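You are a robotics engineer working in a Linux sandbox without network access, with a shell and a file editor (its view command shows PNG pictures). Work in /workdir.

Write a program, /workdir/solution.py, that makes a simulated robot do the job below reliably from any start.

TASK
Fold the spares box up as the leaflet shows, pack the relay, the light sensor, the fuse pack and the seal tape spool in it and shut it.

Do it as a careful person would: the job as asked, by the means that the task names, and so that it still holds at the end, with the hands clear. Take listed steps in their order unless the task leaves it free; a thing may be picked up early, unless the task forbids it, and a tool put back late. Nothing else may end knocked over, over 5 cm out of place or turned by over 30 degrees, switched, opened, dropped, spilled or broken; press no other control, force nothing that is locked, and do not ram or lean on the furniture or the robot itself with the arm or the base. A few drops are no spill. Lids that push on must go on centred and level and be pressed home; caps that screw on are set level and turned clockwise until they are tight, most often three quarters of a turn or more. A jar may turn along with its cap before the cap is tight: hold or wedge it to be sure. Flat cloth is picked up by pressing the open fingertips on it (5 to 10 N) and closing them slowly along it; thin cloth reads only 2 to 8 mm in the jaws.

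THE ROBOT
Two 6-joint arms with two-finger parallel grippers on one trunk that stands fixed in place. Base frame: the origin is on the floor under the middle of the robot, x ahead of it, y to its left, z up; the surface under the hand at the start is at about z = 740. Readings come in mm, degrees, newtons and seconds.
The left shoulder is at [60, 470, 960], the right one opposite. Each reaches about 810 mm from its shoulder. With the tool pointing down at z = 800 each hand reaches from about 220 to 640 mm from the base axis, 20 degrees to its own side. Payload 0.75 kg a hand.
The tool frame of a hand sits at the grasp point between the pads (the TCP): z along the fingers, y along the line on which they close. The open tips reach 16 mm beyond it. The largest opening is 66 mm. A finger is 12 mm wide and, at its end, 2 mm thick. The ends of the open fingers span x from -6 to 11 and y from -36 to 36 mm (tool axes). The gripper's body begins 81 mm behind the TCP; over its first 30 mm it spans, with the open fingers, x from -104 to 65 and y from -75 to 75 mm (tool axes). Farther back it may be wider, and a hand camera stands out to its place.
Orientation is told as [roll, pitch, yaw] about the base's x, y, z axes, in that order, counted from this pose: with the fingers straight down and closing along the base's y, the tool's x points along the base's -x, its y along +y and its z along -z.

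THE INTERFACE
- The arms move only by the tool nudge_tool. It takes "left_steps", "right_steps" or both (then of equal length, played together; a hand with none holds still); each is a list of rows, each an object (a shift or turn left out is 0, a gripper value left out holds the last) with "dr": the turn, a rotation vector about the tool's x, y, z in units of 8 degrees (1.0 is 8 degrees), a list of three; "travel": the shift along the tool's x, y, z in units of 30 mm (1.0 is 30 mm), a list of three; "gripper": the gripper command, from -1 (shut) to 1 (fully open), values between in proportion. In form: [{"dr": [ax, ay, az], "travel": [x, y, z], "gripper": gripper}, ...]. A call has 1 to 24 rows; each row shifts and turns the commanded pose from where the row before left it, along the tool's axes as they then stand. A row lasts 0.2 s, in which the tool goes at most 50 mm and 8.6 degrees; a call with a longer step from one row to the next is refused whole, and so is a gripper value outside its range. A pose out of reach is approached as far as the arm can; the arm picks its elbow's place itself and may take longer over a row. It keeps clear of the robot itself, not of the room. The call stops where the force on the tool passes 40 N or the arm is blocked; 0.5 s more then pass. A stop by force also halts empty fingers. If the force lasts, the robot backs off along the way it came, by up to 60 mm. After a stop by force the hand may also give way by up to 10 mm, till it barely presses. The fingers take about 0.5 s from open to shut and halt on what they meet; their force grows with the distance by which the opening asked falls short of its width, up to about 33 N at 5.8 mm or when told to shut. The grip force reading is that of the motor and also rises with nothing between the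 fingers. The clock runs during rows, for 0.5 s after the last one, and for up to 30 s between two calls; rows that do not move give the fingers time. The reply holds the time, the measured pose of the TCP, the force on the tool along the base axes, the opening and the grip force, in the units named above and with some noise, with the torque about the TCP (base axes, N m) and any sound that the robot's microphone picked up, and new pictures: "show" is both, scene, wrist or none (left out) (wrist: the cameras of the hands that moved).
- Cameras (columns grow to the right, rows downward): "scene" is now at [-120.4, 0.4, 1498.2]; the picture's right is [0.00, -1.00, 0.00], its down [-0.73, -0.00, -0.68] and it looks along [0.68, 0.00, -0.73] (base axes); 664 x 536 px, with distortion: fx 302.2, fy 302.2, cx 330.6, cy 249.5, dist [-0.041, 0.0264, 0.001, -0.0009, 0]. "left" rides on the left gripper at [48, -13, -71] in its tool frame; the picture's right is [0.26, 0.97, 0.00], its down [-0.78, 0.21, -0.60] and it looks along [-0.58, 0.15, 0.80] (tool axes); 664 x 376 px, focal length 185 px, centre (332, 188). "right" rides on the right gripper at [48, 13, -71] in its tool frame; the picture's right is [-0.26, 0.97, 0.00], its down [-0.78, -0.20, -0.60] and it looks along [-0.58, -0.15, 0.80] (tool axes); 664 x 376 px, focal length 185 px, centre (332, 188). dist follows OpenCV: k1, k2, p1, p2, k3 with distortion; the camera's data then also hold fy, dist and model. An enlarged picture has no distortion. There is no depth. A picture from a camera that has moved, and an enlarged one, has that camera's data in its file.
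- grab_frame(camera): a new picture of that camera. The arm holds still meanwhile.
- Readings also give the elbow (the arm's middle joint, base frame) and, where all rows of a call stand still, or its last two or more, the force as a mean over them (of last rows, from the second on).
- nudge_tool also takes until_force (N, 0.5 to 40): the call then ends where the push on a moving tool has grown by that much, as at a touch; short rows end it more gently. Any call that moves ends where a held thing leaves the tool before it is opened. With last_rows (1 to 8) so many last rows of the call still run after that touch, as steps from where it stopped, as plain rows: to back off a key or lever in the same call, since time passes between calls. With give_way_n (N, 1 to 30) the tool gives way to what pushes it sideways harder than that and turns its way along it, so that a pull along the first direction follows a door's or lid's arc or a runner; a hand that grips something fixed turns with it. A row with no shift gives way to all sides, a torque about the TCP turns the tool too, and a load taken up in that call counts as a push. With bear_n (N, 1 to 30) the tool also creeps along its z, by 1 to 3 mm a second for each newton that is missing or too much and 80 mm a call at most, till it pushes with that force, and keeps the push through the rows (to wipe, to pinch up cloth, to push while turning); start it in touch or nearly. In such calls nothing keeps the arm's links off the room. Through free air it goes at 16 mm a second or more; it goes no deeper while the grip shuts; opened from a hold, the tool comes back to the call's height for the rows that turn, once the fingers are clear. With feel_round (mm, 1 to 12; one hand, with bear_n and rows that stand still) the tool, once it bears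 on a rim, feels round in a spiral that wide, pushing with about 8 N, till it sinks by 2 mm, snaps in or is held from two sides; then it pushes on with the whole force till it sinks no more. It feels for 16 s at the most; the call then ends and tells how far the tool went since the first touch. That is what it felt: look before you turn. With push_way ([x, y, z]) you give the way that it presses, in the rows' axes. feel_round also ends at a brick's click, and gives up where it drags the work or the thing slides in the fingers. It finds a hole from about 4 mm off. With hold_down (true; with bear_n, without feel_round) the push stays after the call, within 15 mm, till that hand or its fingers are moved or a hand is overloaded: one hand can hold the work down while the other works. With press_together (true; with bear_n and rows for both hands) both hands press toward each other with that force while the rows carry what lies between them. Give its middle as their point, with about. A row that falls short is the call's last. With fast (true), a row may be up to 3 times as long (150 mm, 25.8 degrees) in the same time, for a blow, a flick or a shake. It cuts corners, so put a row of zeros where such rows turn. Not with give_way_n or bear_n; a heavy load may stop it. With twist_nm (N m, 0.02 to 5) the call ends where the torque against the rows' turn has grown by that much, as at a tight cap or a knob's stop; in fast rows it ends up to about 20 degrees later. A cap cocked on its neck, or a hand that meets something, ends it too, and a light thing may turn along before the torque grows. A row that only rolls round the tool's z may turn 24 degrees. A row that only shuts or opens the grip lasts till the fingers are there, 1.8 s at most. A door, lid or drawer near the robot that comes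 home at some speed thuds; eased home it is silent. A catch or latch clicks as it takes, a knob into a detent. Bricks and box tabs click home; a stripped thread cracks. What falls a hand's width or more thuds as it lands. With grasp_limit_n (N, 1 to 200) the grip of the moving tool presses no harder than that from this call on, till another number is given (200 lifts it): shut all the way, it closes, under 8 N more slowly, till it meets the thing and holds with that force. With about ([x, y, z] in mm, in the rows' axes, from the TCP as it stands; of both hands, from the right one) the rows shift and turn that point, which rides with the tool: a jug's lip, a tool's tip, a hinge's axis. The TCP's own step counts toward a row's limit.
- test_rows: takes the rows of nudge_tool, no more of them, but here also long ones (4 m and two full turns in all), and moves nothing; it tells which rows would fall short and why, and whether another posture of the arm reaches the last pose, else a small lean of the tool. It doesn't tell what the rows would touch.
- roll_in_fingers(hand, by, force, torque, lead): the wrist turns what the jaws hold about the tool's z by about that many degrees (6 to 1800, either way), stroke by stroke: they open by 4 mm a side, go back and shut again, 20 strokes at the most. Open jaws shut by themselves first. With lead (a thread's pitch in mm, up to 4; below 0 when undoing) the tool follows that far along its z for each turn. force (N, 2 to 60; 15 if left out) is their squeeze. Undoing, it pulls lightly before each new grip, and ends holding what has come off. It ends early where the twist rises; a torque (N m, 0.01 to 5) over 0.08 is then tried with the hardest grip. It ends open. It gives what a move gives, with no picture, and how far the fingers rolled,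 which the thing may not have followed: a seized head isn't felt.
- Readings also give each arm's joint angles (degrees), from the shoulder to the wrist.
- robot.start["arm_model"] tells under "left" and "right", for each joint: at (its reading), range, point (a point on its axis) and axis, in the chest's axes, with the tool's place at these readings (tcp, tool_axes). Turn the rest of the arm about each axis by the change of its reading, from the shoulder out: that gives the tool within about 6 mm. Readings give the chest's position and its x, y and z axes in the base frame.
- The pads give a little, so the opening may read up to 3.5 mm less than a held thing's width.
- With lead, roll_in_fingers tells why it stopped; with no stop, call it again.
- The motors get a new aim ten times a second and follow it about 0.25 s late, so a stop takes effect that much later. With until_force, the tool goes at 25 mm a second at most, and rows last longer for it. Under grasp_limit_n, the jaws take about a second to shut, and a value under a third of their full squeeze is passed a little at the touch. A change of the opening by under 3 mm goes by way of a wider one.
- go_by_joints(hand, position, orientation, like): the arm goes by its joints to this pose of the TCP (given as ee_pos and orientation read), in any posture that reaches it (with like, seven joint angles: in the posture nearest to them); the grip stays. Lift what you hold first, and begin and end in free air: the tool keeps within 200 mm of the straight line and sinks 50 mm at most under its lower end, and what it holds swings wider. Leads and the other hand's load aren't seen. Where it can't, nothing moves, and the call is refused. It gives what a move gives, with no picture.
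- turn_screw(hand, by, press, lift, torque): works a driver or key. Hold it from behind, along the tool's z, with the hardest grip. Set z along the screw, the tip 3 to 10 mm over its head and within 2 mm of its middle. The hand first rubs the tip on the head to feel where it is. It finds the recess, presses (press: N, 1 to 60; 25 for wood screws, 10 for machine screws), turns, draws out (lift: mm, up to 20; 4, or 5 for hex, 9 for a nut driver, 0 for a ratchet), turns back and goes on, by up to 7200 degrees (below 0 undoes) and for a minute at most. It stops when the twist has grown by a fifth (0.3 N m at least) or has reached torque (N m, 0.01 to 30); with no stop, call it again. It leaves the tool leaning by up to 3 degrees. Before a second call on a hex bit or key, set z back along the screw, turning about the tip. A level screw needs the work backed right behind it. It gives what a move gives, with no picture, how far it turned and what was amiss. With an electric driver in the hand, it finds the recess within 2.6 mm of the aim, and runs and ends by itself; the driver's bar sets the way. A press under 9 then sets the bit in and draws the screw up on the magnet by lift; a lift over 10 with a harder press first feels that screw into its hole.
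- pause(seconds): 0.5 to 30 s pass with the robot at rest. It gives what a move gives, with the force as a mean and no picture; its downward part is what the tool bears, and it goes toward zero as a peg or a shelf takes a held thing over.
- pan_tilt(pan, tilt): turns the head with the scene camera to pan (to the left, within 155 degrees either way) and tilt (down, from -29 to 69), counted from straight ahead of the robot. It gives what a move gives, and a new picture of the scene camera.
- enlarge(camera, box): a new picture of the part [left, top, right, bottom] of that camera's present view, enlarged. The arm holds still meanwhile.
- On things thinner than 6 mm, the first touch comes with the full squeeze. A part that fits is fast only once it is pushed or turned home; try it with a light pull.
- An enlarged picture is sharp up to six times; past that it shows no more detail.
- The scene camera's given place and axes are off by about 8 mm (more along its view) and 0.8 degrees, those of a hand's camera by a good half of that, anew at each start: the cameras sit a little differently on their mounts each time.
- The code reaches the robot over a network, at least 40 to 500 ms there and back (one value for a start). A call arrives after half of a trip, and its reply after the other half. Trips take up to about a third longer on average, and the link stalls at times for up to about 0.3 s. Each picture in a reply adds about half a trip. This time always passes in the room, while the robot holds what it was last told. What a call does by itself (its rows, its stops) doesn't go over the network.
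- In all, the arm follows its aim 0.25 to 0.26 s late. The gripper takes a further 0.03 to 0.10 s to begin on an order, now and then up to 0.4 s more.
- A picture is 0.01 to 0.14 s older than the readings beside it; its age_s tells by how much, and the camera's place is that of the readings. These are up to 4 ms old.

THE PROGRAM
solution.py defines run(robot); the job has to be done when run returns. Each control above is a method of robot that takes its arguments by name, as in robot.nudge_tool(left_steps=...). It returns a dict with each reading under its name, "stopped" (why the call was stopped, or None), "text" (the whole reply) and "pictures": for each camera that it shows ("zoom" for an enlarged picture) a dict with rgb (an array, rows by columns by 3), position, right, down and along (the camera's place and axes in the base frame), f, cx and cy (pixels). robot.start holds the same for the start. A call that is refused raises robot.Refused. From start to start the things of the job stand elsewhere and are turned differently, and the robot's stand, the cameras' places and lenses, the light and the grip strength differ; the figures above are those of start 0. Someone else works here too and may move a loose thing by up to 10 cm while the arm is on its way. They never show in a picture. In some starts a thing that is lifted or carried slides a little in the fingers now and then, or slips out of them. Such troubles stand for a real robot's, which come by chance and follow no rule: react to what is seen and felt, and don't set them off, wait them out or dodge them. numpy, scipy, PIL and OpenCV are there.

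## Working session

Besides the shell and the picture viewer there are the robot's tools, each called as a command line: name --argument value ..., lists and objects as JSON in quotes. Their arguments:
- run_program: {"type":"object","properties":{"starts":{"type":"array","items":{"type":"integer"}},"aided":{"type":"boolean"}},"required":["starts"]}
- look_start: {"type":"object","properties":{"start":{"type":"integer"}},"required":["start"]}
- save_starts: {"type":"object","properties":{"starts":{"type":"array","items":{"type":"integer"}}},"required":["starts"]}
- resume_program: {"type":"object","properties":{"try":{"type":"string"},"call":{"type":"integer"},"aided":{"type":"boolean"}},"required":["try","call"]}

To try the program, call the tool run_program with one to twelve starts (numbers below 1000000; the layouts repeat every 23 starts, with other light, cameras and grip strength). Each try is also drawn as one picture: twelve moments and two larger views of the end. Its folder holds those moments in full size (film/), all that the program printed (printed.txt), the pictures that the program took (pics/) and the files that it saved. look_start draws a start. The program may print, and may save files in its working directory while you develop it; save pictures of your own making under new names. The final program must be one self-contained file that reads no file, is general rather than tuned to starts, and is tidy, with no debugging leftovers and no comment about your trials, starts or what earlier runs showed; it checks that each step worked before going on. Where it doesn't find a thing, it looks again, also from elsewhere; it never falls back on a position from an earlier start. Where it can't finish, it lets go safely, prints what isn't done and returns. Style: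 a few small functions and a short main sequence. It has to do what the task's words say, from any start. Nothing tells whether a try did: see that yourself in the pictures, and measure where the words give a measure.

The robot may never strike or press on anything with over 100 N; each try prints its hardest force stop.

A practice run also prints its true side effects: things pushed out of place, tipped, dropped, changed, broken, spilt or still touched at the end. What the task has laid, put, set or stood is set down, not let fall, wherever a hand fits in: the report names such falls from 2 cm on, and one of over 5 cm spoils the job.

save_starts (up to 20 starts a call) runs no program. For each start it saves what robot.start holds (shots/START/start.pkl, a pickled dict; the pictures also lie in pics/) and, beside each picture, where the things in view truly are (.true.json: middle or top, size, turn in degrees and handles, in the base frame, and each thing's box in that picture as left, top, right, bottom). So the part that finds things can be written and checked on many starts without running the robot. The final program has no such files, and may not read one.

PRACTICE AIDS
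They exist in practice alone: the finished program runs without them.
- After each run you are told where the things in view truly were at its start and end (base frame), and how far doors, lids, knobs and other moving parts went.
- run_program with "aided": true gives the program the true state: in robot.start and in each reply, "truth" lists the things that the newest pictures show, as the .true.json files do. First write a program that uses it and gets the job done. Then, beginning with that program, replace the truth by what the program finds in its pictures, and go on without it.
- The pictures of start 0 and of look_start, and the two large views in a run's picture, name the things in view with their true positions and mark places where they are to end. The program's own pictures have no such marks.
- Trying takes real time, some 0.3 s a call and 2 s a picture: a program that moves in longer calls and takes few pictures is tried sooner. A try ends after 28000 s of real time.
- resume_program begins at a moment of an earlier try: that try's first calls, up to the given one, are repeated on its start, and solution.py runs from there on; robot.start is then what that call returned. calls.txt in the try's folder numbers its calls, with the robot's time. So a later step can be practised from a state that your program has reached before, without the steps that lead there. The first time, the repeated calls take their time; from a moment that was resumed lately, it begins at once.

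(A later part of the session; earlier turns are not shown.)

```bash
cd /workdir && wc -l src/*.py solution.py && cat mk.sh && cat src/c.py
```

```text
   362 src/a.py
   296 src/b.py
   723 src/c.py
    83 src/dev.py
  1468 solution.py
  2932 total
#!/bin/bash
# mk.sh [plain | run call 'python steps'] ; env STOP
cd /workdir; cat src/a.py src/b.py src/c.py > solution.py
[ "$1" == plain ] && sed -i "/^ *#D /d" solution.py && exit
python3 - "$@" <<'P'
import sys,glob,pickle,base64,os,re
s=open('solution.py').read()
s=re.sub(r'^( *)#D (.*)$',r'\1\2',s,flags=re.M)+open('src/dev.py').read()
if os.environ.get('STOP'): s+=f"STOP={os.environ['STOP']!r}\n"
if os.environ.get("TRIES"): s+=f"TRIES={os.environ['TRIES']}\n"
if len(sys.argv)>1:
    f=open(glob.glob(f'runs/{sys.argv[1]}*/states.pkl')[0],'rb')
    while True:
        S=pickle.load(f)
        if S['n']==int(sys.argv[2]): break
    s+=f"RESUME=pickle.loads(base64.b64decode({base64.b64encode(pickle.dumps(S))!r}))\ndef steps(job):\n    "+sys.argv[3].replace('\\n','\n    ')+'\n'
open('solution.py','w').write(s)
P
class Job(Hands):
    """The hands, together with what the cameras have shown."""

    def __init__(self, robot):
        super().__init__(robot)
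        self.wide = View(robot.start["pictures"]["scene"])
        self.camera = self.box = self.table_edge = self.station = None

    @property
    def front(self):
        """The arm on the side of the front wall."""
        return self.arms[int(self.box.place[2] > 0)]

    @property
    def back(self):
        return self.other(self.front)

    def inward(self, arm):
        """The sign of v in which an arm reaches across the box."""
        return 1 if arm is self.front else -1

    def scene(self, points):
        """An enlarged view of the scene camera that takes in some points."""
        pixels = self.wide.pixels(np.array(points, float))
        size = np.tile(self.wide.card.shape[::-1], 2)
        box = np.clip(np.r_[pixels.min(0), pixels.max(0)], 0, size - 1)
        return View(self.robot.enlarge(camera="scene", box=[int(b) for b in box])["pictures"]["zoom"], self.camera)

    def overview(self):
        return self.scene([(x, y, TABLE) for x in (170, 780) for y in (-520, 520)])

    def close_up(self):
        ends = [matrix @ PANELS[name][1].mean(0) + shift for name, (matrix, shift) in self.box.panels().items()]
        return self.scene([end + vec(x, y, 0) for end in ends for x in (-85, 85) for y in (-85, 85)])

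    def wrist(self, arm):
        """A view of a hand's camera, with the joint readings and the camera's place on the tool."""
        self.call("pause", seconds=.5)
        view, q = View(self.robot.grab_frame(camera=arm.name)["pictures"][arm.name]), arm.read(self.reply)
        tip, axes = arm.chain(q)[2:]
        mount = axes.T @ (view.position - tip), axes.T @ view.axes
        view.position, view.axes = arm.camera(q, mount)
        return view, q, mount

    def search(self):
        """Find the box anywhere on the table."""
        view = self.overview()
        guesses = ([Box((430, 0, way + d)) for way in (-90, 90) for d in (-30, 0, 30)] if self.box is None else
                   [Box(self.box.place + (0, y, 0), self.box.angles) for y in (-90, 0, 90)])
        self.box = max((view.fit_place(box, 40) for box in guesses), key=view.match)
        return view

    def look(self, *folds):
        """Measure the box and some of its folds; returns how far it lies from where it was thought."""
        before = self.box
        for _ in range(3):
            view, guess = self.close_up(), self.box
            self.box = view.fit_box(guess, [[names] if isinstance(names, str) else names for names in folds])
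            if view.agreement(self.box) < .85:
                self.search()
            elif self.box.distance(guess) < 30:
                return self.box.distance(before)
        raise Trouble("the box is not where it can be made out")

    def approach(self, arm, path, height=70):
        """Hover over the first pose of path(), and follow the box if it has moved meanwhile."""
        for _ in range(3):
            self.hover(arm, *path(), height=height)
            if self.look() < 10:
                return
        raise Trouble("the box does not lie still")


def attempt(job, what, act, done, tries=5, placed=True):
    """Do a step, with the box at its station, till a look shows that it is done."""
    for _ in range(tries):
        if placed and job.station:
            slide(job)
        try:
            act()
            job.park()
        except Trouble as why:
            print(f"{what}: {why}")
            job.recover()
        try:
            if done():
                return
            print(f"{what}: not yet")
        except Trouble as why:
            print(f"{what}: {why}")
    raise Unfinished(what)


# ---------------------------------------------------------------- calibration

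# Bearing, tilt and roll of the hand, and how far it stands back from and above the blank's middle.
SURVEY = ((50, 10, 0, 90, 190), (10, 25, 0, 90, 150), (95, 25, 0, 100, 130), (60, 25, -90, 20, 140),
          (100, 40, -60, 90, 110), (50, 25, 70, 60, 150), (20, 35, 110, 60, 110), (50, 40, 150, 110, 110),
          (60, 30, 0, 130, 90))


def survey(job, arm):
    """Views of the flat blank from many postures of one arm."""
    for towards, tilt, roll, back, height in SURVEY:
        axes = leaning(tilt, -arm.side * towards) @ turn(UP, -arm.side * roll)
        sight = axes @ vec(-.15, arm.side * .1, 1)
        tip = job.box.point(0, 50, height) - turn(UP, bearing(sight)) @ U * back
        for share in np.arange(0, .5, .03):
            pose = Pose(tip + (arm.shoulder - tip) * (share, share, 0), axes, ZERO, 66)
            room, q = arm.plan([pose])
            if room > 8 and q[2] > 30 and q[4] > 0:
                job.travel(arm, pose)
                yield (arm, *job.wrist(arm))
                break
    job.park()


def fit_arms(job, shots):
    """Fit the arms' errors, and the blank's place, to the views of the blank."""
    seen = []
    for arm, view, q, mount in shots:
        view.position, view.axes = arm.camera(q, mount)
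        fit = view.fit_blank(job.box)
        if fit:
            seen.append((arm, q, mount, fit[0], np.linalg.cholesky(np.linalg.inv(.3 * (fit[1] + np.eye(6)))).T))
    if min(sum(shot[0] is arm for shot in seen) for arm in job.arms) < 4:
        raise Trouble("the hands' cameras do not make out the blank")
    spread = np.tile(vec(1, 1, 1, 3, 2, 3, 4, 4, 4, .4, .4, .4, 2, 2, 2), 2)

    def with_blank(x, position, axes):
        return job.box.origin + vec(x[30], x[31], 0) + turn(UP, x[32]) @ (position - job.box.origin), turn(UP, x[32]) @ axes

    def misses(x):
        found = [x[:30] / spread]
        for arm, q, mount, camera, weights in seen:
            position, axes = with_blank(x, *camera)
            model_position, model_axes = arm.camera(q, mount, x[:15] if arm.side > 0 else x[15:30])
            found.append(weights @ np.r_[axes.T @ (model_position - position),
                                         np.radians(turn_vector(axes.T @ model_axes)) * 300])
        return np.concatenate(found)

    x = least_squares(misses, np.zeros(33), loss="soft_l1").x
    job.arms[0].errors, job.arms[1].errors = x[:15], x[15:30]
    job.camera = with_blank(x, *job.camera)
    job.box = Box(job.box.place + x[30:])


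def calibrate(job):
    """Use the flat blank as a target to bring the scene camera and both arms into one frame."""
    def act():
        job.park()
        job.search()
        job.look()
        fit = job.close_up().fit_blank(job.box)
        if fit is None:
            raise Trouble("the scene camera does not make out the blank")
        job.camera = fit[0]
        shots = [shot for arm in job.arms for shot in survey(job, arm)]
        if job.look() > 3:
            raise Trouble("the blank has been moved")
        for _ in range(2):
            fit_arms(job, shots)
        job.table_edge = job.overview().table_edge()

    attempt(job, "finding the blank", act, lambda: job.table_edge is not None)


# ---------------------------------------------------------------- holding and sliding the box

def holding_pose(job, arm, u, v, tilt, swing, w=3, force=0):
    return job.box.pose((u, v, w), slant(tilt, (90 + swing) * job.inward(arm)), push=DOWN * force)


def holding_swing(job, arm, spot):
    """The room left in the joints by the best swing of a holding hand, and that swing."""
    poses = {swing: holding_pose(job, arm, *spot, swing) for swing in (0, -20, 20, -40, 40)}
    return max(((min(arm.plan([raised(pose, 70), pose])[0], 8), swing) for swing, pose in poses.items()), key=lambda way: way[0])


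def hold(job, arm, *spot, force=26):
    """Press the box down on the table with the shut fingertips at u, v and some tilt."""
    pose = partial(holding_pose, job, arm, *spot, holding_swing(job, arm, spot)[1])
    job.approach(arm, lambda: [pose()])
    job.go(arm, pose(w=12), step=20)
    job.go(arm, pose(w=4), pose(force=.6 * force), step=5)
    job.press(arm, force)
    if job.look() > 12:
        raise Trouble("the box has moved under the hand")


def side_grip(job, arm, sign, v, tilt, box=None, w=26, gap=0, force=0):
    """The pose in which the jaws straddle a standing side."""
    return (box or job.box).pose((86.6 * sign, v, w), slant(tilt, 90 * job.inward(arm)), push=DOWN * force, gap=gap, edge=5)


def rim_grip(job, box=None, w=31, gap=0, force=0, back=0):
    """The pose in which the jaws straddle the front wall from the robot's side, clear of the lid's way."""
    z = slant(50, 180)
    return (box or job.box).pose(vec(48, -68.2, w) - z * back, z, push=DOWN * force, gap=gap, edge=5)


def take_wall(job, arm, grip, gap=44):
    job.approach(arm, lambda: [grip(gap=gap)], height=60)
    job.go(arm, grip(gap=gap))
    if job.grip(arm, 0) < .5:
        raise Trouble("the jaws have missed the wall")


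def slide(job):
    """Take the box by a standing wall and slide it to its station, square to the robot."""
    def goal():
        return Box((*job.station, 90 * np.sign(job.box.place[2])), job.box.angles)

    def act():
        if job.box.angles["inner wall"] > 80:
            grips = [(job.front, partial(rim_grip, job), 31)]
        else:
            grips = [(arm, partial(side_grip, job, arm, sign, -25 * job.inward(arm), tilt), 26)
                     for tilt, arm, (end, sign) in product((25, 38), job.arms, ENDS) if job.box.angles[end + " side"] > 70]
        arm, grip, w = max(grips, key=lambda g: min(g[0].plan([raised(g[1](), 60), g[1](), g[1](box=goal())])[0], 10))
        take_wall(job, arm, grip)
        job.go(arm, grip(w=w + 3), grip(box=goal(), w=w + 3), grip(box=goal(), w=w - 1))
        job.box = goal()
        job.grip(arm, 44)
        job.lift(arm, 70)

    def done():
        job.look()
        return job.box.distance(goal()) < 15

    if job.box.distance(goal()) > 15:
        attempt(job, "sliding the box", act, done, placed=False)


# ---------------------------------------------------------------- creasing flat panels

ENDS = ("near", 1), ("far", -1)

# A panel, the arm that folds it, a point on its hinge, the way to its edge and its width; the way
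# the fingers lean along the hinge, by how much, and outwards; the angle to which it is overbent,
# and for how many seconds; and u, v and tilt of the other hand's hold.
Crease = namedtuple("Crease", "panel arm hinge out width along lean splay top wait spot")


def edge_pose(job, fold, angle, lift=0, squeeze=0, away=0, w=0, inset=0, deep=0):
    """The pose in which the inner face of the outer finger meets a panel's edge at some angle."""
    axes, tipped = np.stack([fold.out, fold.along, UP], 1), turn(V, -angle)
    point = (vec(away, 0, 1.5 + w) + tipped @ vec(fold.width - inset, 0, -1.5)
             + deep * vec(-np.sin(np.radians(fold.splay)), 0, -1))
    return job.box.pose(fold.hinge + axes @ point, axes @ turn(V, fold.splay) @ slant(fold.lean, 90), -fold.along,
                        axes @ tipped @ vec(-squeeze, 0, lift), 66, fold.out)


def feel_table(job, fold):
    """Touch the table beside a panel's edge; returns the crease at the height that was felt."""
    arm, edge = fold.arm, partial(edge_pose, job, fold)
    job.go(arm, edge(0, away=6, w=10), step=20)
    job.go(arm, edge(0, away=5, w=2), edge(0, -2, away=5), step=3)
    return fold._replace(hinge=fold.hinge + UP * np.clip(job.tip(arm)[2] - arm.goal.tip[2], -2, 4))


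def pry(job, fold):
    """Dig a fingertip in under a flat panel's cut edge and lift it, so that it stays off the table."""
    arm, edge = fold.arm, partial(edge_pose, job, fold)
    for squeeze, dig in (11, 7), (13, 10), (16, 12):
        job.work(arm, edge(0, -dig, away=4), edge(0, -dig, 3), edge(0, -dig, squeeze), step=2, rest=1)
        #D note(job, f'w{fold.hinge[2]:.1f}', arm)
        job.work(arm, edge(3, 1, squeeze), step=2)
        job.work(arm, *[edge(20 * k, 5 * k, squeeze) for k in (.4, .7, 1)], step=3, rest=4)
        slip = (arm.goal.tip - job.tip(arm)) @ job.box.axes @ fold.out
        #D note(job, 'up', arm)
        job.work(arm, edge(20, 2.5, 2), edge(20, away=8), edge(0, away=5, w=1.5), step=5)
        if slip < 15:
            return
    raise Trouble("the edge does not lift")


def crease(job, fold):
    """Get under a panel and overbend it, so that it springs back to about upright."""
    arm = fold.arm
    hold(job, job.other(arm), *fold.spot)
    job.hover(arm, edge_pose(job, fold, 0, away=5), edge_pose(job, fold, fold.top))
    fold = feel_table(job, fold)
    if job.box.angles[fold.panel] < 15:
        pry(job, fold)
    edge = partial(edge_pose, job, fold)
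    job.work(arm, edge(0, -2, away=4), edge(0, -2, 5, away=-1), edge(12, 3, 7, deep=3), edge(24, 5, 7, deep=4),
             edge(36, 5, 4, deep=6), step=4)
    angles = [a for a in (75, 95, 115, 130, 142, 152) if a < fold.top] + [fold.top] * 2
    job.trace(arm, [edge(55, 4, 2, deep=10)] + [edge(a, 4 + max(0, a - 120) / 9, inset=10) for a in angles], 6, 15)
    job.call("pause", seconds=fold.wait)
    job.work(arm, *[edge(fold.top - d, lift, inset=10) for d, lift in ((15, 4), (40, 2), (60, 0))], edge(fold.top / 2 - 5, away=8))
    job.lift(arm, 70)
    job.lift(job.other(arm))


def room_for(job, fold):
    """Degrees of joint travel, or half millimetres of room on the table, that a crease leaves."""
    start = edge_pose(job, fold, 0, away=5)
    rail = [(start.tip + start.axes @ vec(0, y, -112))[0] for y in (-75, 75)]
    edge = job.box.point(*fold.hinge + fold.out * fold.width)[0]
    return min(fold.arm.plan([raised(start, 80), start, edge_pose(job, fold, fold.top)])[0],
               holding_swing(job, job.other(fold.arm), fold.spot)[0],
               (min(rail) - 215) / 2, (625 - max(rail)) / 2, (edge - job.table_edge) / 2)


def side_creases(job, end, sign):
    """The ways to crease a side, the preferred ones first."""
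    for (u, v, spot), arm in product(((0, 10, -35), (30, 30, -35), (30, 10, -55), (30, 55, -10)),
                                     (job.front, job.back)):
        way = job.inward(arm)
< truncated lines 337-400 >
...90),
                        U, tipped @ UP * lift, gap, V)


def over_front(job, angle, gap, force):
    """The pose of the finger that rolls the inner wall over the top of the standing front wall."""
    tipped = turn(U, -angle)
    point = (vec(0, -71.6, 49.5) + turn(U, -min(angle * .8, 90)) @ UP * 6.8
             + tipped @ vec(0, -1.5 - 2 * max(0, tipped[2, 2]), 32))
    return job.box.pose(point, slant(np.interp(angle, (30, 90, 120), (25, 5, 0)), 90), U, tipped @ V * force, gap, V, edge=5)


def start_front(job):
    """Lift the box by a side, get a finger under the front strip and bend it up a little."""
    arm, holder = job.front, job.back
    side, under = partial(side_grip, job, holder, 1, -20, 25), partial(under_front, job, u=55)

    def act():
        take_wall(job, holder, side)
        job.hover(arm, under(0, radius=125, w=12), under(45), height=60)
        job.go(arm, under(0, radius=125, w=12), step=15)
        job.go(holder, side(w=62), step=8)
        job.go(arm, under(0, radius=86, w=12), step=8)
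        job.move({arm: [under(18, 1)], holder: [side(force=6)]}, step=5)
        job.move({arm: [under(32, 3), under(45, 3)], holder: [side(force=8)] * 2}, step=6, rest=4)
        job.move({arm: [under(30), under(15), under(0, radius=92, w=8)], holder: [side(force=2)] * 3}, step=10)
        job.go(arm, under(0, radius=125, w=8))
        job.grip(holder, 40)
        job.lift(holder, 70)
        job.lift(arm)

    def done():
        job.look("front wall")
        return job.box.angles["front wall"] > 9

    attempt(job, "raising the front wall", act, done)


def behind_front(job, v, w, tilt, gap):
    """The pose in which the outer finger meets the outside of a half rolled front wall."""
    return job.box.pose((0, v, w), slant(tilt, 90), U, gap=gap, finger=-V)


def astride_front(job, u, v, w, force=0, gap=0):
    return job.box.pose((u, v, w), DOWN, U, DOWN * force, gap)


def latch(job):
    """Ease one hand's pinch on the rolled wall and press the wall's top home with the other."""
    arm, front, clear = job.back, job.front, raised(job.back.goal, 70)

    def ridge(towards, w, force=0):
        return job.box.pose((58, -66, w), slant(40, towards), turn(UP, towards) @ -V, DOWN * force, edge=5)

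    top = max((partial(ridge, towards) for towards in (180, 195, 210, 225)),
              key=lambda top: min(arm.plan([clear, top(75), top(52)])[0], 12))
    job.go(arm, raised(arm.goal, 0), clear, top(75), top(60), step=15)
    job.go(front, front.goal, rest=5, grasp_limit_n=6)
    #D note(job, 'loose%.1f/%.0f' % (job.gap(front), job.reply[front.name + '_finger_force']), front)
    job.go(arm, top(54, 2), top(52, 24), step=5, rest=10)
    #D note(job, 'top', arm)
    job.go(front, front.goal._replace(gap=66), rest=5, grasp_limit_n=200)
    #D note(job, 'open', arm)
    job.lift(front, 60)
    job.go(arm, top(54), top(80), clear, step=20)


def roll_front(job):
    """Raise the front wall, roll it over the ears and press its tabs into their slots."""
    arm, under, over, behind = job.front, partial(under_front, job), partial(over_front, job), partial(behind_front, job)

    def act():
        hold(job, job.back, 0, 36, 43)
        if job.box.angles["inner wall"] < 25:
            job.hover(arm, under(0, radius=125, w=8), under(85), over(135, 33, 0), height=60)
            job.go(arm, under(0, radius=125, w=8), under(0, radius=92, w=8))
            job.work(arm, under(15, 1), under(30, 2), under(45, 2), step=10)
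            job.work(arm, under(65, 2, gap=50), step=6)
            job.trace(arm, [under(85, 2, gap=50), over(25, 50, 3), over(50, 50, 4), over(70, 50, 5), over(90, 50, 6)], 8, 15)
            job.trace(arm, [over(105, 46, 7), over(120, 39, 7), over(135, 33, 5)], 8, 10)
        else:
            job.hover(arm, behind(-125, 28, 35, 66), over(135, 33, 0), height=60)
            job.go(arm, behind(-125, 28, 35, 66), behind(-75, 36, 35, 66), behind(-74, 38, 15, 50), step=8)
            job.trace(arm, [over(120, 39, 4), over(135, 33, 5)], 8, 10)
        #D note(job, 'over', arm)
        job.work(arm, astride_front(job, -25, -62, 14, 3, 33), step=5)
        job.work(arm, astride_front(job, -25, -68.2, 12, 4, 0), step=5, rest=3)
        #D note(job, 'pinch%.0f' % job.gap(arm), arm)
        latch(job)

    def done():
        job.look(("front wall", "wall top", "inner wall"), "front wall")
        return job.clicks > 0 and job.box.angles["front wall"] > 82

    job.clicks = 0
    attempt(job, "locking the front wall", act, done)
    job.box.angles.update(dict.fromkeys(("front wall", "wall top", "inner wall", "near front ear", "far front ear"), 90.))


# ---------------------------------------------------------------- packing

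def locate(job, spare):
    """Where a spare lies; the hands' cameras look for it if the scene camera does not see it."""
    place = job.overview().find(spare)
    for arm in job.arms:
        for x, y in (330, 330), (520, 330), (420, 120):
            if place is None:
                job.travel(arm, Pose(vec(x, y * arm.side, TABLE + 170), leaning(0, -30 * arm.side), ZERO, 66))
                place = job.wrist(arm)[0].find(spare)
                job.park()
    if place is None:
        raise Trouble("it is not to be seen")
    return place


def carrying_path(job, arm, spare, place, tilt, towards, skew):
    """The poses from a spare on the table to its place in the box, low but for crossing the wall."""
    axes = turn(turn(UP, towards) @ U, skew) @ leaning(tilt, towards)
    pick = Pose(vec(*place[:2], TABLE + 8) - axes @ U * 5, axes)
    u, v, way = spare.slot[0] * job.front.side, spare.slot[1], job.inward(arm)

    def over(v, w):
        return job.box.pose((u, v, w), slant(tilt, 90 * way), edge=5)

    if (pick.tip - job.box.origin) @ job.box.axes[:, 1] * way > -120:
        return [pick, raised(pick, 62), over(v, 70), over(v, 10)]
    return [pick, raised(pick, 32), over(-135 * way, 40), over(-125 * way, 70), over(v, 70), over(v, 10)]


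def choose_grasp(job, spare, place):
    """The arm, and its tilt, bearing and skew, that leave most room in the joints."""
    def merit(grasp):
        path = carrying_path(job, grasp[0], spare, place, *grasp[1:])
        return min(grasp[0].plan([raised(path[0], 70)] + path)[0], 10) - abs(grasp[3]) / 2 - abs(grasp[1] - 20) / 10

    arm = job.arms[int(place[1] < job.box.place[1])]
    bearings = np.arange(0, 120, 30) * -arm.side if spare.width == 50 else (place[2], place[2] + 180)
    return max(((arm, tilt, towards, skew) for tilt in (20, 10, 25) for towards in bearings
                for skew in (0, -8, 8, -16, 16)), key=merit)


def pack(job, spare):
    """Pick up a spare and set it down in its place in the box."""
    def act():
        place = locate(job, spare)
        for _ in range(4):
            arm, *grasp = choose_grasp(job, spare, place)
            path = carrying_path(job, arm, spare, place, *grasp)
            job.hover(arm, path[0]._replace(gap=66), *path, height=70)
            before, place = place, job.wrist(arm)[0].find(spare, near=place)
            if place is None:
                raise Trouble("the hand's camera does not see it")
            if norm(place[:2] - before[:2]) < 12 and (spare.width == 50 or abs(wrap(2 * (place[2] - before[2]))) < 40):
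                break
        if spare.width != 50:
            grasp[1] += wrap(2 * (place[2] - grasp[1])) / 2
        path = carrying_path(job, arm, spare, place, *grasp)
        job.go(arm, raised(path[0], 35)._replace(gap=66), path[0]._replace(gap=66))
        width = job.grip(arm, 0)
        if width < 15:
            raise Trouble("the jaws have missed it")
        arm.loaded = True
        job.go(arm, *path[1:-1], step=15)
        job.go(arm, path[-1], step=8, rest=2)
        job.grip(arm, min(66, width + 8))
        arm.loaded = False
        job.lift(arm, 80)

    def done():
        job.look()
        return is_packed(job, spare)

    attempt(job, "packing the " + spare.name, act, done)


def is_packed(job, spare):
    place = job.scene([job.box.point(u, v) for u in (-150, 120) for v in (-130, 130)]).find(spare)
    if place is None:
        return False
    u, v, _ = (vec(*place[:2], 0) - job.box.origin) @ job.box.axes
    return abs(u) < 68 and abs(v) < 50


# ---------------------------------------------------------------- the lid

def on_lid(point, wall, lid=0):
    """Where a point of the flat lid gets to when the back wall and the lid are turned up."""
    hinge, height = vec(0, 71.6, 1.5), V * 48
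    return hinge + turn(U, wall) @ (height + turn(U, lid) @ (point - hinge - height))


def take_rim(job):
    take_wall(job, job.front, partial(rim_grip, job))
    job.go(job.front, rim_grip(job, force=10))


def start_lid(job):
    """Lift the lid by a wing, so that it stays a little off the table."""
    arm = job.back

    def wing(angle, gap=0):
        return job.box.pose(on_lid(vec(78, 195, 22), angle), turn(U, .9 * angle) @ turn(V, -10) @ slant(35, -90), V, gap=gap, edge=5)

    def act():
        take_rim(job)
        job.hover(arm, wing(0, 44), wing(55), height=60)
        job.go(arm, wing(0, 44))
        job.grip(arm, 0)
        job.go(arm, wing(15), wing(30), wing(45), wing(55), step=10, rest=5)
        job.go(arm, wing(40), wing(30), step=10)
        for hand in arm, job.front:
            job.grip(hand, 44)
            job.lift(hand)

    def done():
        job.look("back wall")
        return job.box.angles["back wall"] > 9

    attempt(job, "raising the back wall", act, done)


def lid_push(box, wall, lid, radius=100, force=0):
    """The pose of the finger behind the lid when the back wall and the lid are turned up."""
    return box.pose(on_lid(vec(0, 119.6 + radius, -1.5), wall, lid), slant(40, -90),
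                    push=turn(U, wall + lid) @ UP * force)


def swing_lid(job):
    """Push the lid up and most of the way over while the other hand keeps the box in place."""
    arm, front = job.back, job.front
    take_rim(job)
    push = partial(lid_push, job.box)
    job.hover(arm, push(7, 0, 195), push(20, 0, 118), push(90, 0), push(90, 90))
    job.go(arm, push(7, 0, 195), push(7, 0, 118), push(20, 0, 118))
    job.go(arm, push(40, 0, 120, 1), push(60, 0, 118, 1), push(80, 0, 110, 1), push(90, 0, force=2))
    job.go(arm, push(90, 15, force=3), *[push(90, lid, force=2) for lid in (30, 45, 57)], step=8)
    #D note(job, 'over', arm, True)
    job.grip(front, 22)
    job.go(front, rim_grip(job, gap=22, back=60), step=10)
    job.box.angles.update({"back wall": 90., "lid": 55.})


def tuck_flap(job):
    """With one finger against the front wall, push the flap in over it with the other as the lid sinks."""
    arm, front, push = job.back, job.front, partial(lid_push, job.box)

    def tuck(v, w):
        return job.box.pose((0, v, w), slant(62, 90), U, gap=42, finger=DOWN, edge=5)

    job.travel(front, tuck(-150, 90), tuck(-115, 45), tuck(-69, 45), tuck(-69, 25))
    job.look("lid")
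    job.move({arm: [push(90, 70, force=2)], front: [tuck(-115, 45)]}, step=8)
    #D note(job, 'ready', arm, True)
    job.go(front, tuck(-85, 45), tuck(-69, 45), step=5)
    #D note(job, 'in', front, True)
    job.move({arm: [push(88, 81, force=4)], front: [tuck(-69, 25)]}, step=4, rest=2)
    #D note(job, 'down', arm, True); note(job, 'F', front)
    if job.tip(arm)[2] > push(90, 75).tip[2]:
        raise Trouble("the lid does not go down")
    job.move({arm: [push(88, 85, force=4)], front: [tuck(-100, 27)]}, step=5)
    #D note(job, 'out', arm, True)
    job.go(arm, push(90, 90, force=4), push(90, 90, force=8), step=5, rest=10)
    #D note(job, 'shut', arm, True)
    job.go(front, tuck(-140, 100), step=20)
    job.lift(arm, 90)


def look_at_lid(job):
    """Measure the lid, which may be shut or have sprung back; returns whether it is shut."""
    job.call("pause", seconds=5)
    view = job.scene([job.box.point(u, v, w) for u in (-170, 150) for v in (-170, 260) for w in (0, 130)])
    guesses = [Box(job.box.place, {**job.box.angles, "back wall": wall, "lid": lid})
               for wall, lid in ((90, 90), (70, 70), (45, 40), (15, 0))]
    job.box = max((view.fit_box(view.fit_place(box, 12), [["lid"], ["back wall"]]) for box in guesses),
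                  key=view.likeness)
    job.look("lid", "back wall", "flap")
    angles = job.box.angles
    return angles["back wall"] + angles["lid"] > 170 and angles["flap"] > 55


def press_shut(job):
    """Press the lid's front edge and the top of the front wall down flat."""
    def top(w, force=0):
        return job.box.pose((0, -65, w), DOWN, -V, DOWN * force, edge=5)

    job.approach(job.front, lambda: [top(62), top(52)], height=40)
    job.go(job.front, top(62), top(54, 2), top(52, 18), step=6, rest=10)
    #D note(job, 'home', job.front, True)
    job.lift(job.front)


def shut(job):
    def act():
        swing_lid(job)
        tuck_flap(job)

    attempt(job, "shutting the lid", act, partial(look_at_lid, job))
    attempt(job, "pressing the lid home", partial(press_shut, job), partial(look_at_lid, job), placed=False)


# ---------------------------------------------------------------- the job

def folding_y(job):
    """A y for the box at which its front strip, and if possible its lid, are clear of the spares."""
    view, way = job.overview(), job.front.side
    places = [view.find(spare) for spare in SPARES]
    ys = [place[1] * way for place in places if place is not None and abs(place[0] - 405) < 150]
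    least, most = [y + 322 for y in ys if y < 0], [y - 232 for y in ys if y > 0]
    return way * np.clip(min([max([15] + least)] + most), -20, 50)


def fold_tray(job):
    y = folding_y(job)
    ways = zip(*(side_creases(job, *end) for end in ENDS))
    near_first = handiest(job, (fold for pair in ways for fold in pair)).panel == "near side"
    first, second = ENDS if near_first else ENDS[::-1]
    fold_side(job, *first)
    job.station = 405 if near_first else max(430, job.table_edge + 155), y
    fold_side(job, *second)
    job.station = 405, y
    for way in 1, -1:
        for end, sign in ENDS:
            fold_ear(job, end, sign, way)
    start_front(job)
    roll_front(job)


def fold_lid(job):
    y = 150 * job.front.side
    for end, sign in ENDS:
        job.station = max(415, job.table_edge + 143) if end == "near" else 415, y
        fold_lid_panel(job, Crease(end + " wing", job.back, vec(82 * sign, 205, 0), U * sign, 40, -V, 38, 12, 160, 8, (0, 150, 42)), 87)
    fold_lid_panel(job, Crease("flap", job.back, vec(35, 252.7, 0), V, 39, -U, 22, 12, 135, 2, (-25, 150, 45)), 68)
    job.station = 410, 10 * job.front.side
    start_lid(job)


def run(robot):
    job = Job(robot)
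    try:
        calibrate(job)
        fold_tray(job)
        for spare in SPARES:
            pack(job, spare)
        fold_lid(job)
        shut(job)
        print("The box is folded, packed and shut.")
    except (Unfinished, Trouble) as why:
        print(f"Not done: {why}, and the steps after it.")
```

```bash
cd /workdir && cat src/a.py src/dev.py
```

```text
"""Fold the spares box, pack the four spares in it and shut it.

Lengths are in mm, angles in degrees, forces in newtons. Box coordinates start under the middle
of the box's floor: u runs towards the robot, v towards the lid and w upwards.
"""
from collections import namedtuple
from functools import partial
from itertools import product

import cv2
import numpy as np
from scipy.ndimage import map_coordinates
from scipy.optimize import least_squares, minimize
from scipy.spatial.transform import Rotation


class Trouble(Exception):
    """A move or a check went wrong; the step can be tried again."""


class Unfinished(Exception):
    """A step has used up its tries."""


# ---------------------------------------------------------------- geometry

def vec(*values):
    return np.array(values, float)


TABLE = 740.0
ZERO, U, V, UP, DOWN = vec(0, 0, 0), vec(1, 0, 0), vec(0, 1, 0), vec(0, 0, 1), vec(0, 0, -1)
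norm = np.linalg.norm


def turn(axis, angle=1.0):
    """Matrix of the turn about an axis, or of a rotation vector."""
    return cv2.Rodrigues(np.radians(axis * angle))[0]


def turn_vector(matrix):
    return Rotation.from_matrix(matrix).as_rotvec(degrees=True)


def wrap(angle):
    return (angle + 180) % 360 - 180


def bearing(direction):
    return np.degrees(np.arctan2(direction[1], direction[0]))


def slant(tilt, towards):
    """The direction that leans from straight down by tilt towards a bearing."""
    return turn(UP, towards) @ turn(V, -tilt) @ DOWN


def tool_axes(z, x):
    """Tool axes with the fingers along z and the camera as nearly towards x as can be."""
    x = x - z * (x @ z)
    x = x / norm(x)
    return np.stack([x, np.cross(z, x), z], 1)


def leaning(tilt, towards):
    """Tool axes for leaning fingers that close level, with the camera underneath."""
    return tool_axes(slant(tilt, towards), turn(UP, towards) @ -U)


# The point between the fingertips, the tool's axes, the force to exert and the jaws' opening.
Pose = namedtuple("Pose", "tip axes push gap", defaults=(ZERO, 0.0))


def raised(pose, height):
    return pose._replace(tip=pose.tip + UP * height, push=ZERO)


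def between(a, b, t):
    """The pose a share t of the way from a to b; the opening changes in steps of over 3 mm."""
    steps = max(1, int(abs(b.gap - a.gap) / 3.3))
    return Pose(a.tip + (b.tip - a.tip) * t, a.axes @ turn(turn_vector(a.axes.T @ b.axes), t),
                a.push + (b.push - a.push) * t, a.gap + (b.gap - a.gap) * round(steps * t) / steps)


def rows_between(a, b, step):
    """Number of rows that keeps shift, turn and change of force gentle."""
    return int(np.ceil(max(1, norm(b.tip - a.tip) / step, norm(b.push - a.push) / 6,
                           norm(turn_vector(a.axes.T @ b.axes)) / 6) - 1e-6))


# ---------------------------------------------------------------- arms

class Arm:
    """Kinematics of one arm, with the sag, friction and give of its soft joints."""

    LOW, HIGH = vec(-175, -104, 2, -175, -105, -175), vec(175, 70, 178, 175, 126, 175)
    GIVE = vec(.9, .3, .3, 1.5, .5, 4) / 1000     # degrees per N mm
    UPPER, FORE, HAND = vec(59.55, 0, 300), 300, 216
    TIP = vec(0, 0, 16)                           # fingertips, from the robot's grasp point
    UPRIGHT = np.diag([-1., 1, -1])

    def __init__(self, name, side):
        self.name, self.side = name, side
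        self.shoulder = vec(60, 470 * side, 960)
        self.signs = vec(-1, 1, 1, -1, 1, -1) if side > 0 else np.ones(6)
        self.rest = Pose(vec(330, 260 * side, 1090), self.UPRIGHT)
        self.errors = np.zeros(15)   # joint offsets, camera shift, camera turn, base shift
        self.goal = self.rest
        self.joints = self.heading = self.command = None
        self.loaded = False

    def chain(self, q):
        """Points on the joints' axes, those axes, the tip and the tool's axes."""
        base = turn(UP, q[0])
        upper = base @ turn(V, q[1])
        fore = upper @ turn(V, q[2])
        twist = fore @ turn(UP, q[3])
        tool = twist @ turn(V, q[4]) @ turn(UP, q[5])
        elbow = self.shoulder + upper @ self.UPPER
        wrist = elbow + fore[:, 2] * self.FORE
        return (np.array([self.shoulder, self.shoulder, elbow, wrist, wrist, wrist]),
                np.array([UP, base[:, 1], base[:, 1], fore[:, 2], twist[:, 1], tool[:, 2]]),
                wrist + tool[:, 2] * self.HAND, tool)

    def jacobian(self, q):
        points, axes, tip, _ = self.chain(q)
        return np.hstack([np.cross(axes, tip - points), axes]).T

    def true_place(self, q, errors=None):
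        """Where tip and tool axes really are when the joints read q."""
        errors = self.errors if errors is None else errors
        tip, axes = self.chain(q + errors[:6])[2:]
        return tip + errors[12:], axes

    def camera(self, q, mount, errors=None):
        """Where the hand's camera really is, and its axes, from its nominal place on the tool."""
        errors = self.errors if errors is None else errors
        tip, axes = self.true_place(q, errors)
        return tip + axes @ (mount[0] + errors[6:9]), axes @ turn(errors[9:12]) @ mount[1]

    def postures(self, pose):
        """Both sets of joint readings that give a pose; none if it is out of reach."""
        wrist = pose.tip - self.errors[12:] - pose.axes[:, 2] * self.HAND - self.shoulder
        a, b, d = norm(self.UPPER), self.FORE, norm(wrist)
        if d >= a + b:
            return []
        pan, slope = bearing(wrist), np.degrees(np.arccos(wrist[2] / d))
        upper = slope - np.degrees(np.arccos((a * a + d * d - b * b) / (2 * a * d))
                                   + np.arctan2(self.UPPER[0], self.UPPER[2]))
        fore = slope + np.degrees(np.arccos((b * b + d * d - a * a) / (2 * b * d)))
        m = (turn(UP, pan) @ turn(V, fore)).T @ pose.axes
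        twist, roll = bearing(m[:, 2]), bearing((-m[2, 0], m[2, 1]))
        bend = np.degrees(np.arccos(np.clip(m[2, 2], -1, 1)))
        return [vec(pan, upper, fore - upper, *wrap(q)) - self.errors[:6]
                for q in (vec(twist, bend, roll), vec(twist + 180, -bend, roll + 180))]

    def margin(self, q):
        """Degrees to the nearest joint limit or to a straight wrist."""
        return min((q - self.LOW).min(), (self.HIGH - q).min(), abs(q[4]) - 5)

    def nearest(self, pose, q):
        return min(self.postures(pose), key=lambda p: np.abs(p - q).sum(), default=None)

    def plan(self, poses):
        """The margin left along a path, and the posture to start it in."""
        path = list(poses[:1])
        for a, b in zip(poses, poses[1:]):
            n = rows_between(a._replace(push=ZERO), b._replace(push=ZERO), 40)
            path += [between(a, b, (i + 1) / n) for i in range(n)]
        best = -90, None
        for flipped, first in enumerate(self.postures(path[0])):
            q, room = first, 15
            for pose in path:
                before, q = q, self.nearest(pose, q)
                if q is None:
                    return -90, None
                room = min(room, self.margin(q), 35 - np.abs(q - before).max())
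            if room - 3 * flipped > best[0]:
                best = room - 3 * flipped, first
        return best

    def lag(self, q):
        """How far the joints come to rest from their command, through weight and friction."""
        _, axes, _, tool = self.chain(q)
        upper, fore = np.sin(np.radians([q[1] + 11.2, q[1] + q[2]]))
        hand = axes @ np.cross(tool[:, 2], DOWN)
        sag = vec(0, .63 * upper + .78 * fore + .22 * hand[1], .59 * fore + .2 * hand[1],
                  .4 * hand[3], .4 * hand[4], 0)
        return sag - vec(.2, .4 + .5 * upper, .47, .18, .17, .24) * self.heading

    def aim_at(self, q, pose):
        """Note and return the command (grasp point, axes) under which the arm settles at q."""
        give = self.GIVE * (self.jacobian(q)[:3].T @ pose.push)
        tip, axes = self.chain(q - self.lag(q) + give)[2:]
        self.joints, self.goal, self.command = q, pose, (tip - axes @ self.TIP, axes)
        return self.command

    def row_to(self, pose):
        """The next row of nudge_tool."""
        q = self.nearest(pose, self.joints)
        if q is None or (q < self.LOW).any() or (q > self.HIGH).any():
            raise Trouble(f"the {self.name} arm does not reach")
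        self.heading = np.clip(self.heading + (q - self.joints) / .12, -1, 1)
        (point, axes), gap = self.command, self.goal.gap
        new_point, new_axes = self.aim_at(q, pose)
        row = {"travel": list(axes.T @ (new_point - point) / 30),
               "dr": list(turn_vector(axes.T @ new_axes) / 8)}
        return row if pose.gap == gap else dict(row, gripper=pose.gap / 33 - 1)

    def read(self, reply):
        """The joint readings, sharpened by the reading of the tool's pose."""
        axes = Rotation.from_euler("xyz", reply[self.name + "_orientation"], degrees=True)
        axes = axes.as_matrix() @ self.UPRIGHT
        tip = reply[self.name + "_ee_pos"] + axes @ self.TIP
        q = np.delete(reply[self.name + "_joint angles"], 2) * self.signs
        weights = vec(1, 1, 1, 150, 150, 150)
        for _ in range(2):
            now, now_axes = self.chain(q)[2:]
            miss = np.r_[tip - now, np.radians(turn_vector(axes @ now_axes.T))] * weights
            jac = np.radians(self.jacobian(q)) * weights[:, None]
            q = q + np.linalg.solve(jac.T @ jac + .05 * np.eye(6), jac.T @ miss)
        return q

    def restart(self, reply):
        """Take the command to be where the arm now stands, as the robot does after a stop."""
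        self.joints, self.heading = self.read(reply), np.zeros(6)
        tip, axes = self.chain(self.joints)[2:]
        self.command = tip - axes @ self.TIP, axes
        self.goal = Pose(*self.true_place(self.joints), ZERO, self.goal.gap)


class Hands:
    """Moves the two arms and keeps the robot's latest readings."""

    def __init__(self, robot):
        self.robot, self.reply = robot, robot.start
        self.arms = Arm("left", 1), Arm("right", -1)
        self.clicks = 0
        for arm in self.arms:
            arm.goal = arm.goal._replace(gap=66)
            arm.restart(self.reply)

    def call(self, control, **arguments):
        try:
            self.reply = getattr(self.robot, control)(**arguments)
        except self.robot.Refused as why:
            raise Trouble(f"refused: {why}") from why
        self.clicks += self.reply["text"].count("click")
        if self.reply["stopped"]:
            raise Trouble(self.reply["stopped"].split(" (the readings")[0])

    def other(self, arm):
        return self.arms[arm is self.arms[0]]

    def tip(self, arm):
        return arm.true_place(arm.read(self.reply))[0]

    def gap(self, arm):
        return self.reply[arm.name + "_finger_gap"]

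    def move(self, ways, step=12, rest=0, **options):
        """Lead each arm in ways through its poses along straight lines, all in step."""
        rows = {arm: [] for arm in ways}
        for poses in zip(*ways.values()):
            n = max(rows_between(arm.goal, pose, step) for arm, pose in zip(ways, poses))
            for arm, pose in zip(ways, poses):
                start = arm.goal
                rows[arm] += [arm.row_to(between(start, pose, (i + 1) / n)) for i in range(n)]
        rows = {arm.name + "_steps": steps + [{}] * rest for arm, steps in rows.items()}
        for i in range(0, max(map(len, rows.values())), 24):
            self.call("nudge_tool", **options, **{name: steps[i:i + 24] for name, steps in rows.items()})

    def go(self, arm, *poses, **pace):
        self.move({arm: poses}, **pace)

    def grip(self, arm, gap):
        """Set the jaws' opening and return what they then measure."""
        if gap != arm.goal.gap:
            self.go(arm, arm.goal._replace(gap=gap), rest=3)
        return self.gap(arm)

    def lift(self, arm, height=80):
        self.go(arm, raised(arm.goal, 0), raised(arm.goal, height), step=20)

    def travel(self, arm, *poses):
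        """Go by the joints to the first pose, in a posture from which the others can follow."""
        room, q = arm.plan(poses)
        if room < 0:
            raise Trouble(f"the {arm.name} arm does not reach")
        arm.heading = np.clip((q - arm.joints) / 2, -1, 1)
        point, axes = arm.aim_at(q, poses[0]._replace(gap=arm.goal.gap))
        angles = Rotation.from_matrix(axes @ arm.UPRIGHT).as_euler("xyz", degrees=True)
        self.call("go_by_joints", hand=arm.name, position=list(point), orientation=list(angles),
                  like=list(np.insert(q * arm.signs, 2, 0)))
        self.grip(arm, poses[0].gap)

    def hover(self, arm, *poses, height=80):
        self.travel(arm, raised(poses[0], height), *poses)

    def park(self):
        """Take both hands, the higher one first, out of the scene camera's way."""
        for arm in sorted(self.arms, key=lambda arm: -arm.goal.tip[2]):
            if norm(arm.goal.tip - arm.rest.tip) > 1:
                self.travel(arm, arm.rest._replace(gap=arm.goal.gap))

    def press(self, arm, force):
        """Push down harder or softer till the hand reads that force."""
        for _ in range(4):
            missing = force - self.reply[arm.name + "_contact_force"][2]
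            if abs(missing) < 1.5:
                break
            self.go(arm, arm.goal._replace(push=arm.goal.push + DOWN * missing), rest=1)

    def work(self, arm, *poses, **pace):
        """Move one hand while the other, which holds the box down, braces against its push."""
        holder = self.other(arm)
        braced = [holder.goal._replace(push=vec(*-pose.push[:2] / 2, holder.goal.push[2]))
                  for pose in poses]
        self.move({arm: poses, holder: braced}, **pace)

    def trace(self, arm, poses, step, most):
        """Work through poses one by one, learning the push that keeps the tip on them."""
        extra = ZERO
        for pose in poses:
            push = pose.push + extra
            push = push * min(1, most / (norm(push) + 1e-6))
            self.work(arm, pose._replace(push=push), step=step)
            jac = arm.jacobian(arm.joints)[:3]
            softness = np.radians(jac * arm.GIVE) @ jac.T + .3 * np.eye(3)
            more = .7 * np.linalg.solve(softness, pose.tip - self.tip(arm))
            extra = push - pose.push + more * min(1, 4 / (norm(more) + 1e-6))

    def recover(self):
        for _ in range(3):
            try:
                self.let_go()
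                return self.park()
            except Trouble as why:
                print(f"letting go: {why}")
        raise Unfinished("getting the hands clear")

    def let_go(self):
        """After trouble: set down what is carried, open pinching jaws and rise clear."""
        for arm in self.arms:
            arm.restart(self.reply)
        for arm in self.arms:
            if self.gap(arm) > 1.5:
                if arm.loaded:
                    self.set_down(arm)
                gap = min(66, self.gap(arm) + (12 if arm.loaded else 36))
                self.go(arm, arm.goal._replace(gap=gap), rest=3, grasp_limit_n=200)
            arm.loaded = False
            if arm.goal.tip[2] < TABLE + 100:
                self.lift(arm, TABLE + 110 - arm.goal.tip[2])

    def set_down(self, arm):
        """Lower the hand till what it carries touches something."""
        way = arm.goal.axes.T @ DOWN * (arm.goal.tip[2] - TABLE - 4) / 24 / 30
        self.reply = self.robot.nudge_tool(until_force=8, **{arm.name + "_steps": [{"travel": list(way)}] * 24})
        arm.restart(self.reply)


# ---- dev hooks
import pickle, builtins, base64, time, traceback
np.set_printoptions(precision=1, suppress=True, linewidth=200)
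class Counting:
    def __init__(s, robot, n): s.r=robot; s.n=n; s.start=robot.start; s.Refused=robot.Refused; s.truth=robot.start.get('truth'); s.t=0
    def __getattr__(s, k):
        def f(**a):
            s.n+=1; r=getattr(s.r,k)(**a); s.truth=r.get('truth',s.truth); s.t=r.get('t',s.t)
            if k in('enlarge','grab_frame'): s.pic=next(iter(r['pictures'].values())); s.picn=s.n
            for l in r['text'].split('\n'):
                if l.startswith('heard'): print(f'  {s.n} {l}')
            return r
        return f
def truth(job):
    T={t['name'].replace('spares box ',''):t for t in job.robot.truth or []}; b=T.get('spares box')
    if not b: return None
    near='right' if job.box.place[2]<0 else 'left'; A={}
    for n,t in T.items():
        if 'now' in t:
            n=n.replace('lid wing','wing').replace('lid flap','flap').replace(near,'near').replace('left','far').replace('right','far'); A[n]=t['now']
    return vec(*b['centre'][:2],wrap(b['yaw']+90)),A,b['tilt'],T
def short(n): return ''.join(w[0] for w in n.split()) if ' ' in n else n[:2]
def state(job):
    T=truth(job)
    if not T: return ''
    old=getattr(job,'old',{}); job.old={**old,**{n:a for n,a in T[1].items() if abs(a-old.get(n,0))>1.5}}
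    return ' '.join(f'{short(n)}:{a:.0f}' for n,a in sorted(T[1].items()) if abs(a-old.get(n,0))>1.5)+(f' tilt{T[2]}' if T[2] else '')
_look=Job.look
def look(job,*folds):
    b0=job.box; d=_look(job,*folds); T=truth(job); b=job.box; o=''
    pickle.dump(dict(pic={k:v for k,v in job.robot.pic.items() if k!='rgb'},n=job.robot.picn,camera=job.camera,before=(b0.place,b0.angles),after=(b.place,b.angles),folds=folds,truth=T and T[:3],off=getattr(job,'off',0)),open('looks.pkl','ab'))
    if T and hasattr(job,'off'):
        e=b.place-T[0]-job.off
        if norm(e[:2])>2 or abs(e[2])>1: o+=f' ERR{e}'
        o+=''.join(f' {short(n)}?{b.angles[n]:.0f}/{T[1][n]:.0f}' for f in folds for n in([f] if isinstance(f,str) else f) if n in T[1] and abs(b.angles[n]-T[1][n])>4)
    if d>4: o+=f' moved{d:.0f}'
    if not T: o+=''.join(f' {short(f)}={b.angles[f]:.0f}' for f in folds if isinstance(f,str))
    LOG.append(o+(' '+state(job) if folds else '')); return d
Job.look=look
LOG=[]
_print=print
def flush():
    o=' '.join(''.join(LOG).split()); LOG.clear()
    if o: _print(o)
def print(*a): LOG.append(' ['+' '.join(map(str,a))+']')
def note(job,tag,arm=None,box=False):
    o=f' |{tag}'; T=truth(job)
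    if box and T: e=T[0]+getattr(job,'off',0)-job.box.place; o+=" B%d,%d,%d"%(*(job.box.axes.T@vec(*e[:2],0))[:2].round(),round(e[2]))
    if arm: o+=" e%d,%d,%d F%d,%d,%d"%(*(job.box.axes.T@(job.tip(arm)-arm.goal.tip)).round(),*(job.box.axes.T@job.reply[arm.name+'_contact_force']).round())
    LOG.append(o+' '+state(job))
_attempt=attempt
def attempt(job,what,act,done,**k):
    flush(); LOG.append(f'{job.robot.n} {what.replace("the ","")}:')
    if job.box: pickle.dump(dict(n=job.robot.n,what=what,job={k:v for k,v in job.__dict__.items() if k not in('robot','reply','wide','arms','box')},box=(job.box.place,job.box.angles),arms=[{k:tuple(v) if k in('goal','rest') else v for k,v in a.__dict__.items()} for a in job.arms]),open('states.pkl','ab'))
    _attempt(job,what,act,done,**({**k,'tries':TRIES} if TRIES else k))
    if what=='finding the blank':
        T=truth(job); job.off=job.box.place-T[0] if T else 0; LOG.append(f' {job.box.place} off{job.off} edge{job.table_edge}')
    if STOP and STOP in what: raise Unfinished('dev stop')
def restore(robot,S):
    job=Job.__new__(Job); job.station=(405,15); Hands.__init__(job,robot); robot.n=S['n']; job.__dict__.update(S['job']); job.box=Box(*S['box']); job.wide=View.__new__(View); job.wide.__dict__.update(S['job']['wide_']); job.wide.card=np.zeros((536,664))
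    for a,d in zip(job.arms,S['arms']): a.__dict__.update({k:Pose(*v) if k in('goal','rest') else v for k,v in d.items()})
    return job
_init=Job.__init__
def init(job,robot): _init(job,robot); job.wide_={k:getattr(job.wide,k) for k in('position','axes','focal','centre')}
Job.__init__=init
_fit_arms=fit_arms
def fit_arms(job,shots):
    k=[0]; f=View.fit_blank
    def g(v,b): r=f(v,b); k[0]+=r is not None; return r
    View.fit_blank=g
    try: _fit_arms(job,shots)
    finally: View.fit_blank=f; LOG.append(f' {k[0]}/{len(shots)}')
TRIES=0; STOP=None; RESUME=None
_run=run
def run(robot):
    robot=Counting(robot,0); t=time.time()
    try:
        if RESUME: 
            try: steps(restore(robot,RESUME))
            except (Unfinished,Trouble) as why: print('Not done',why)
        else: _run(robot)
    except Exception: flush(); _print(traceback.format_exc()[-900:])
    flush(); _print(robot.n,'calls',int(robot.t),'s')
```

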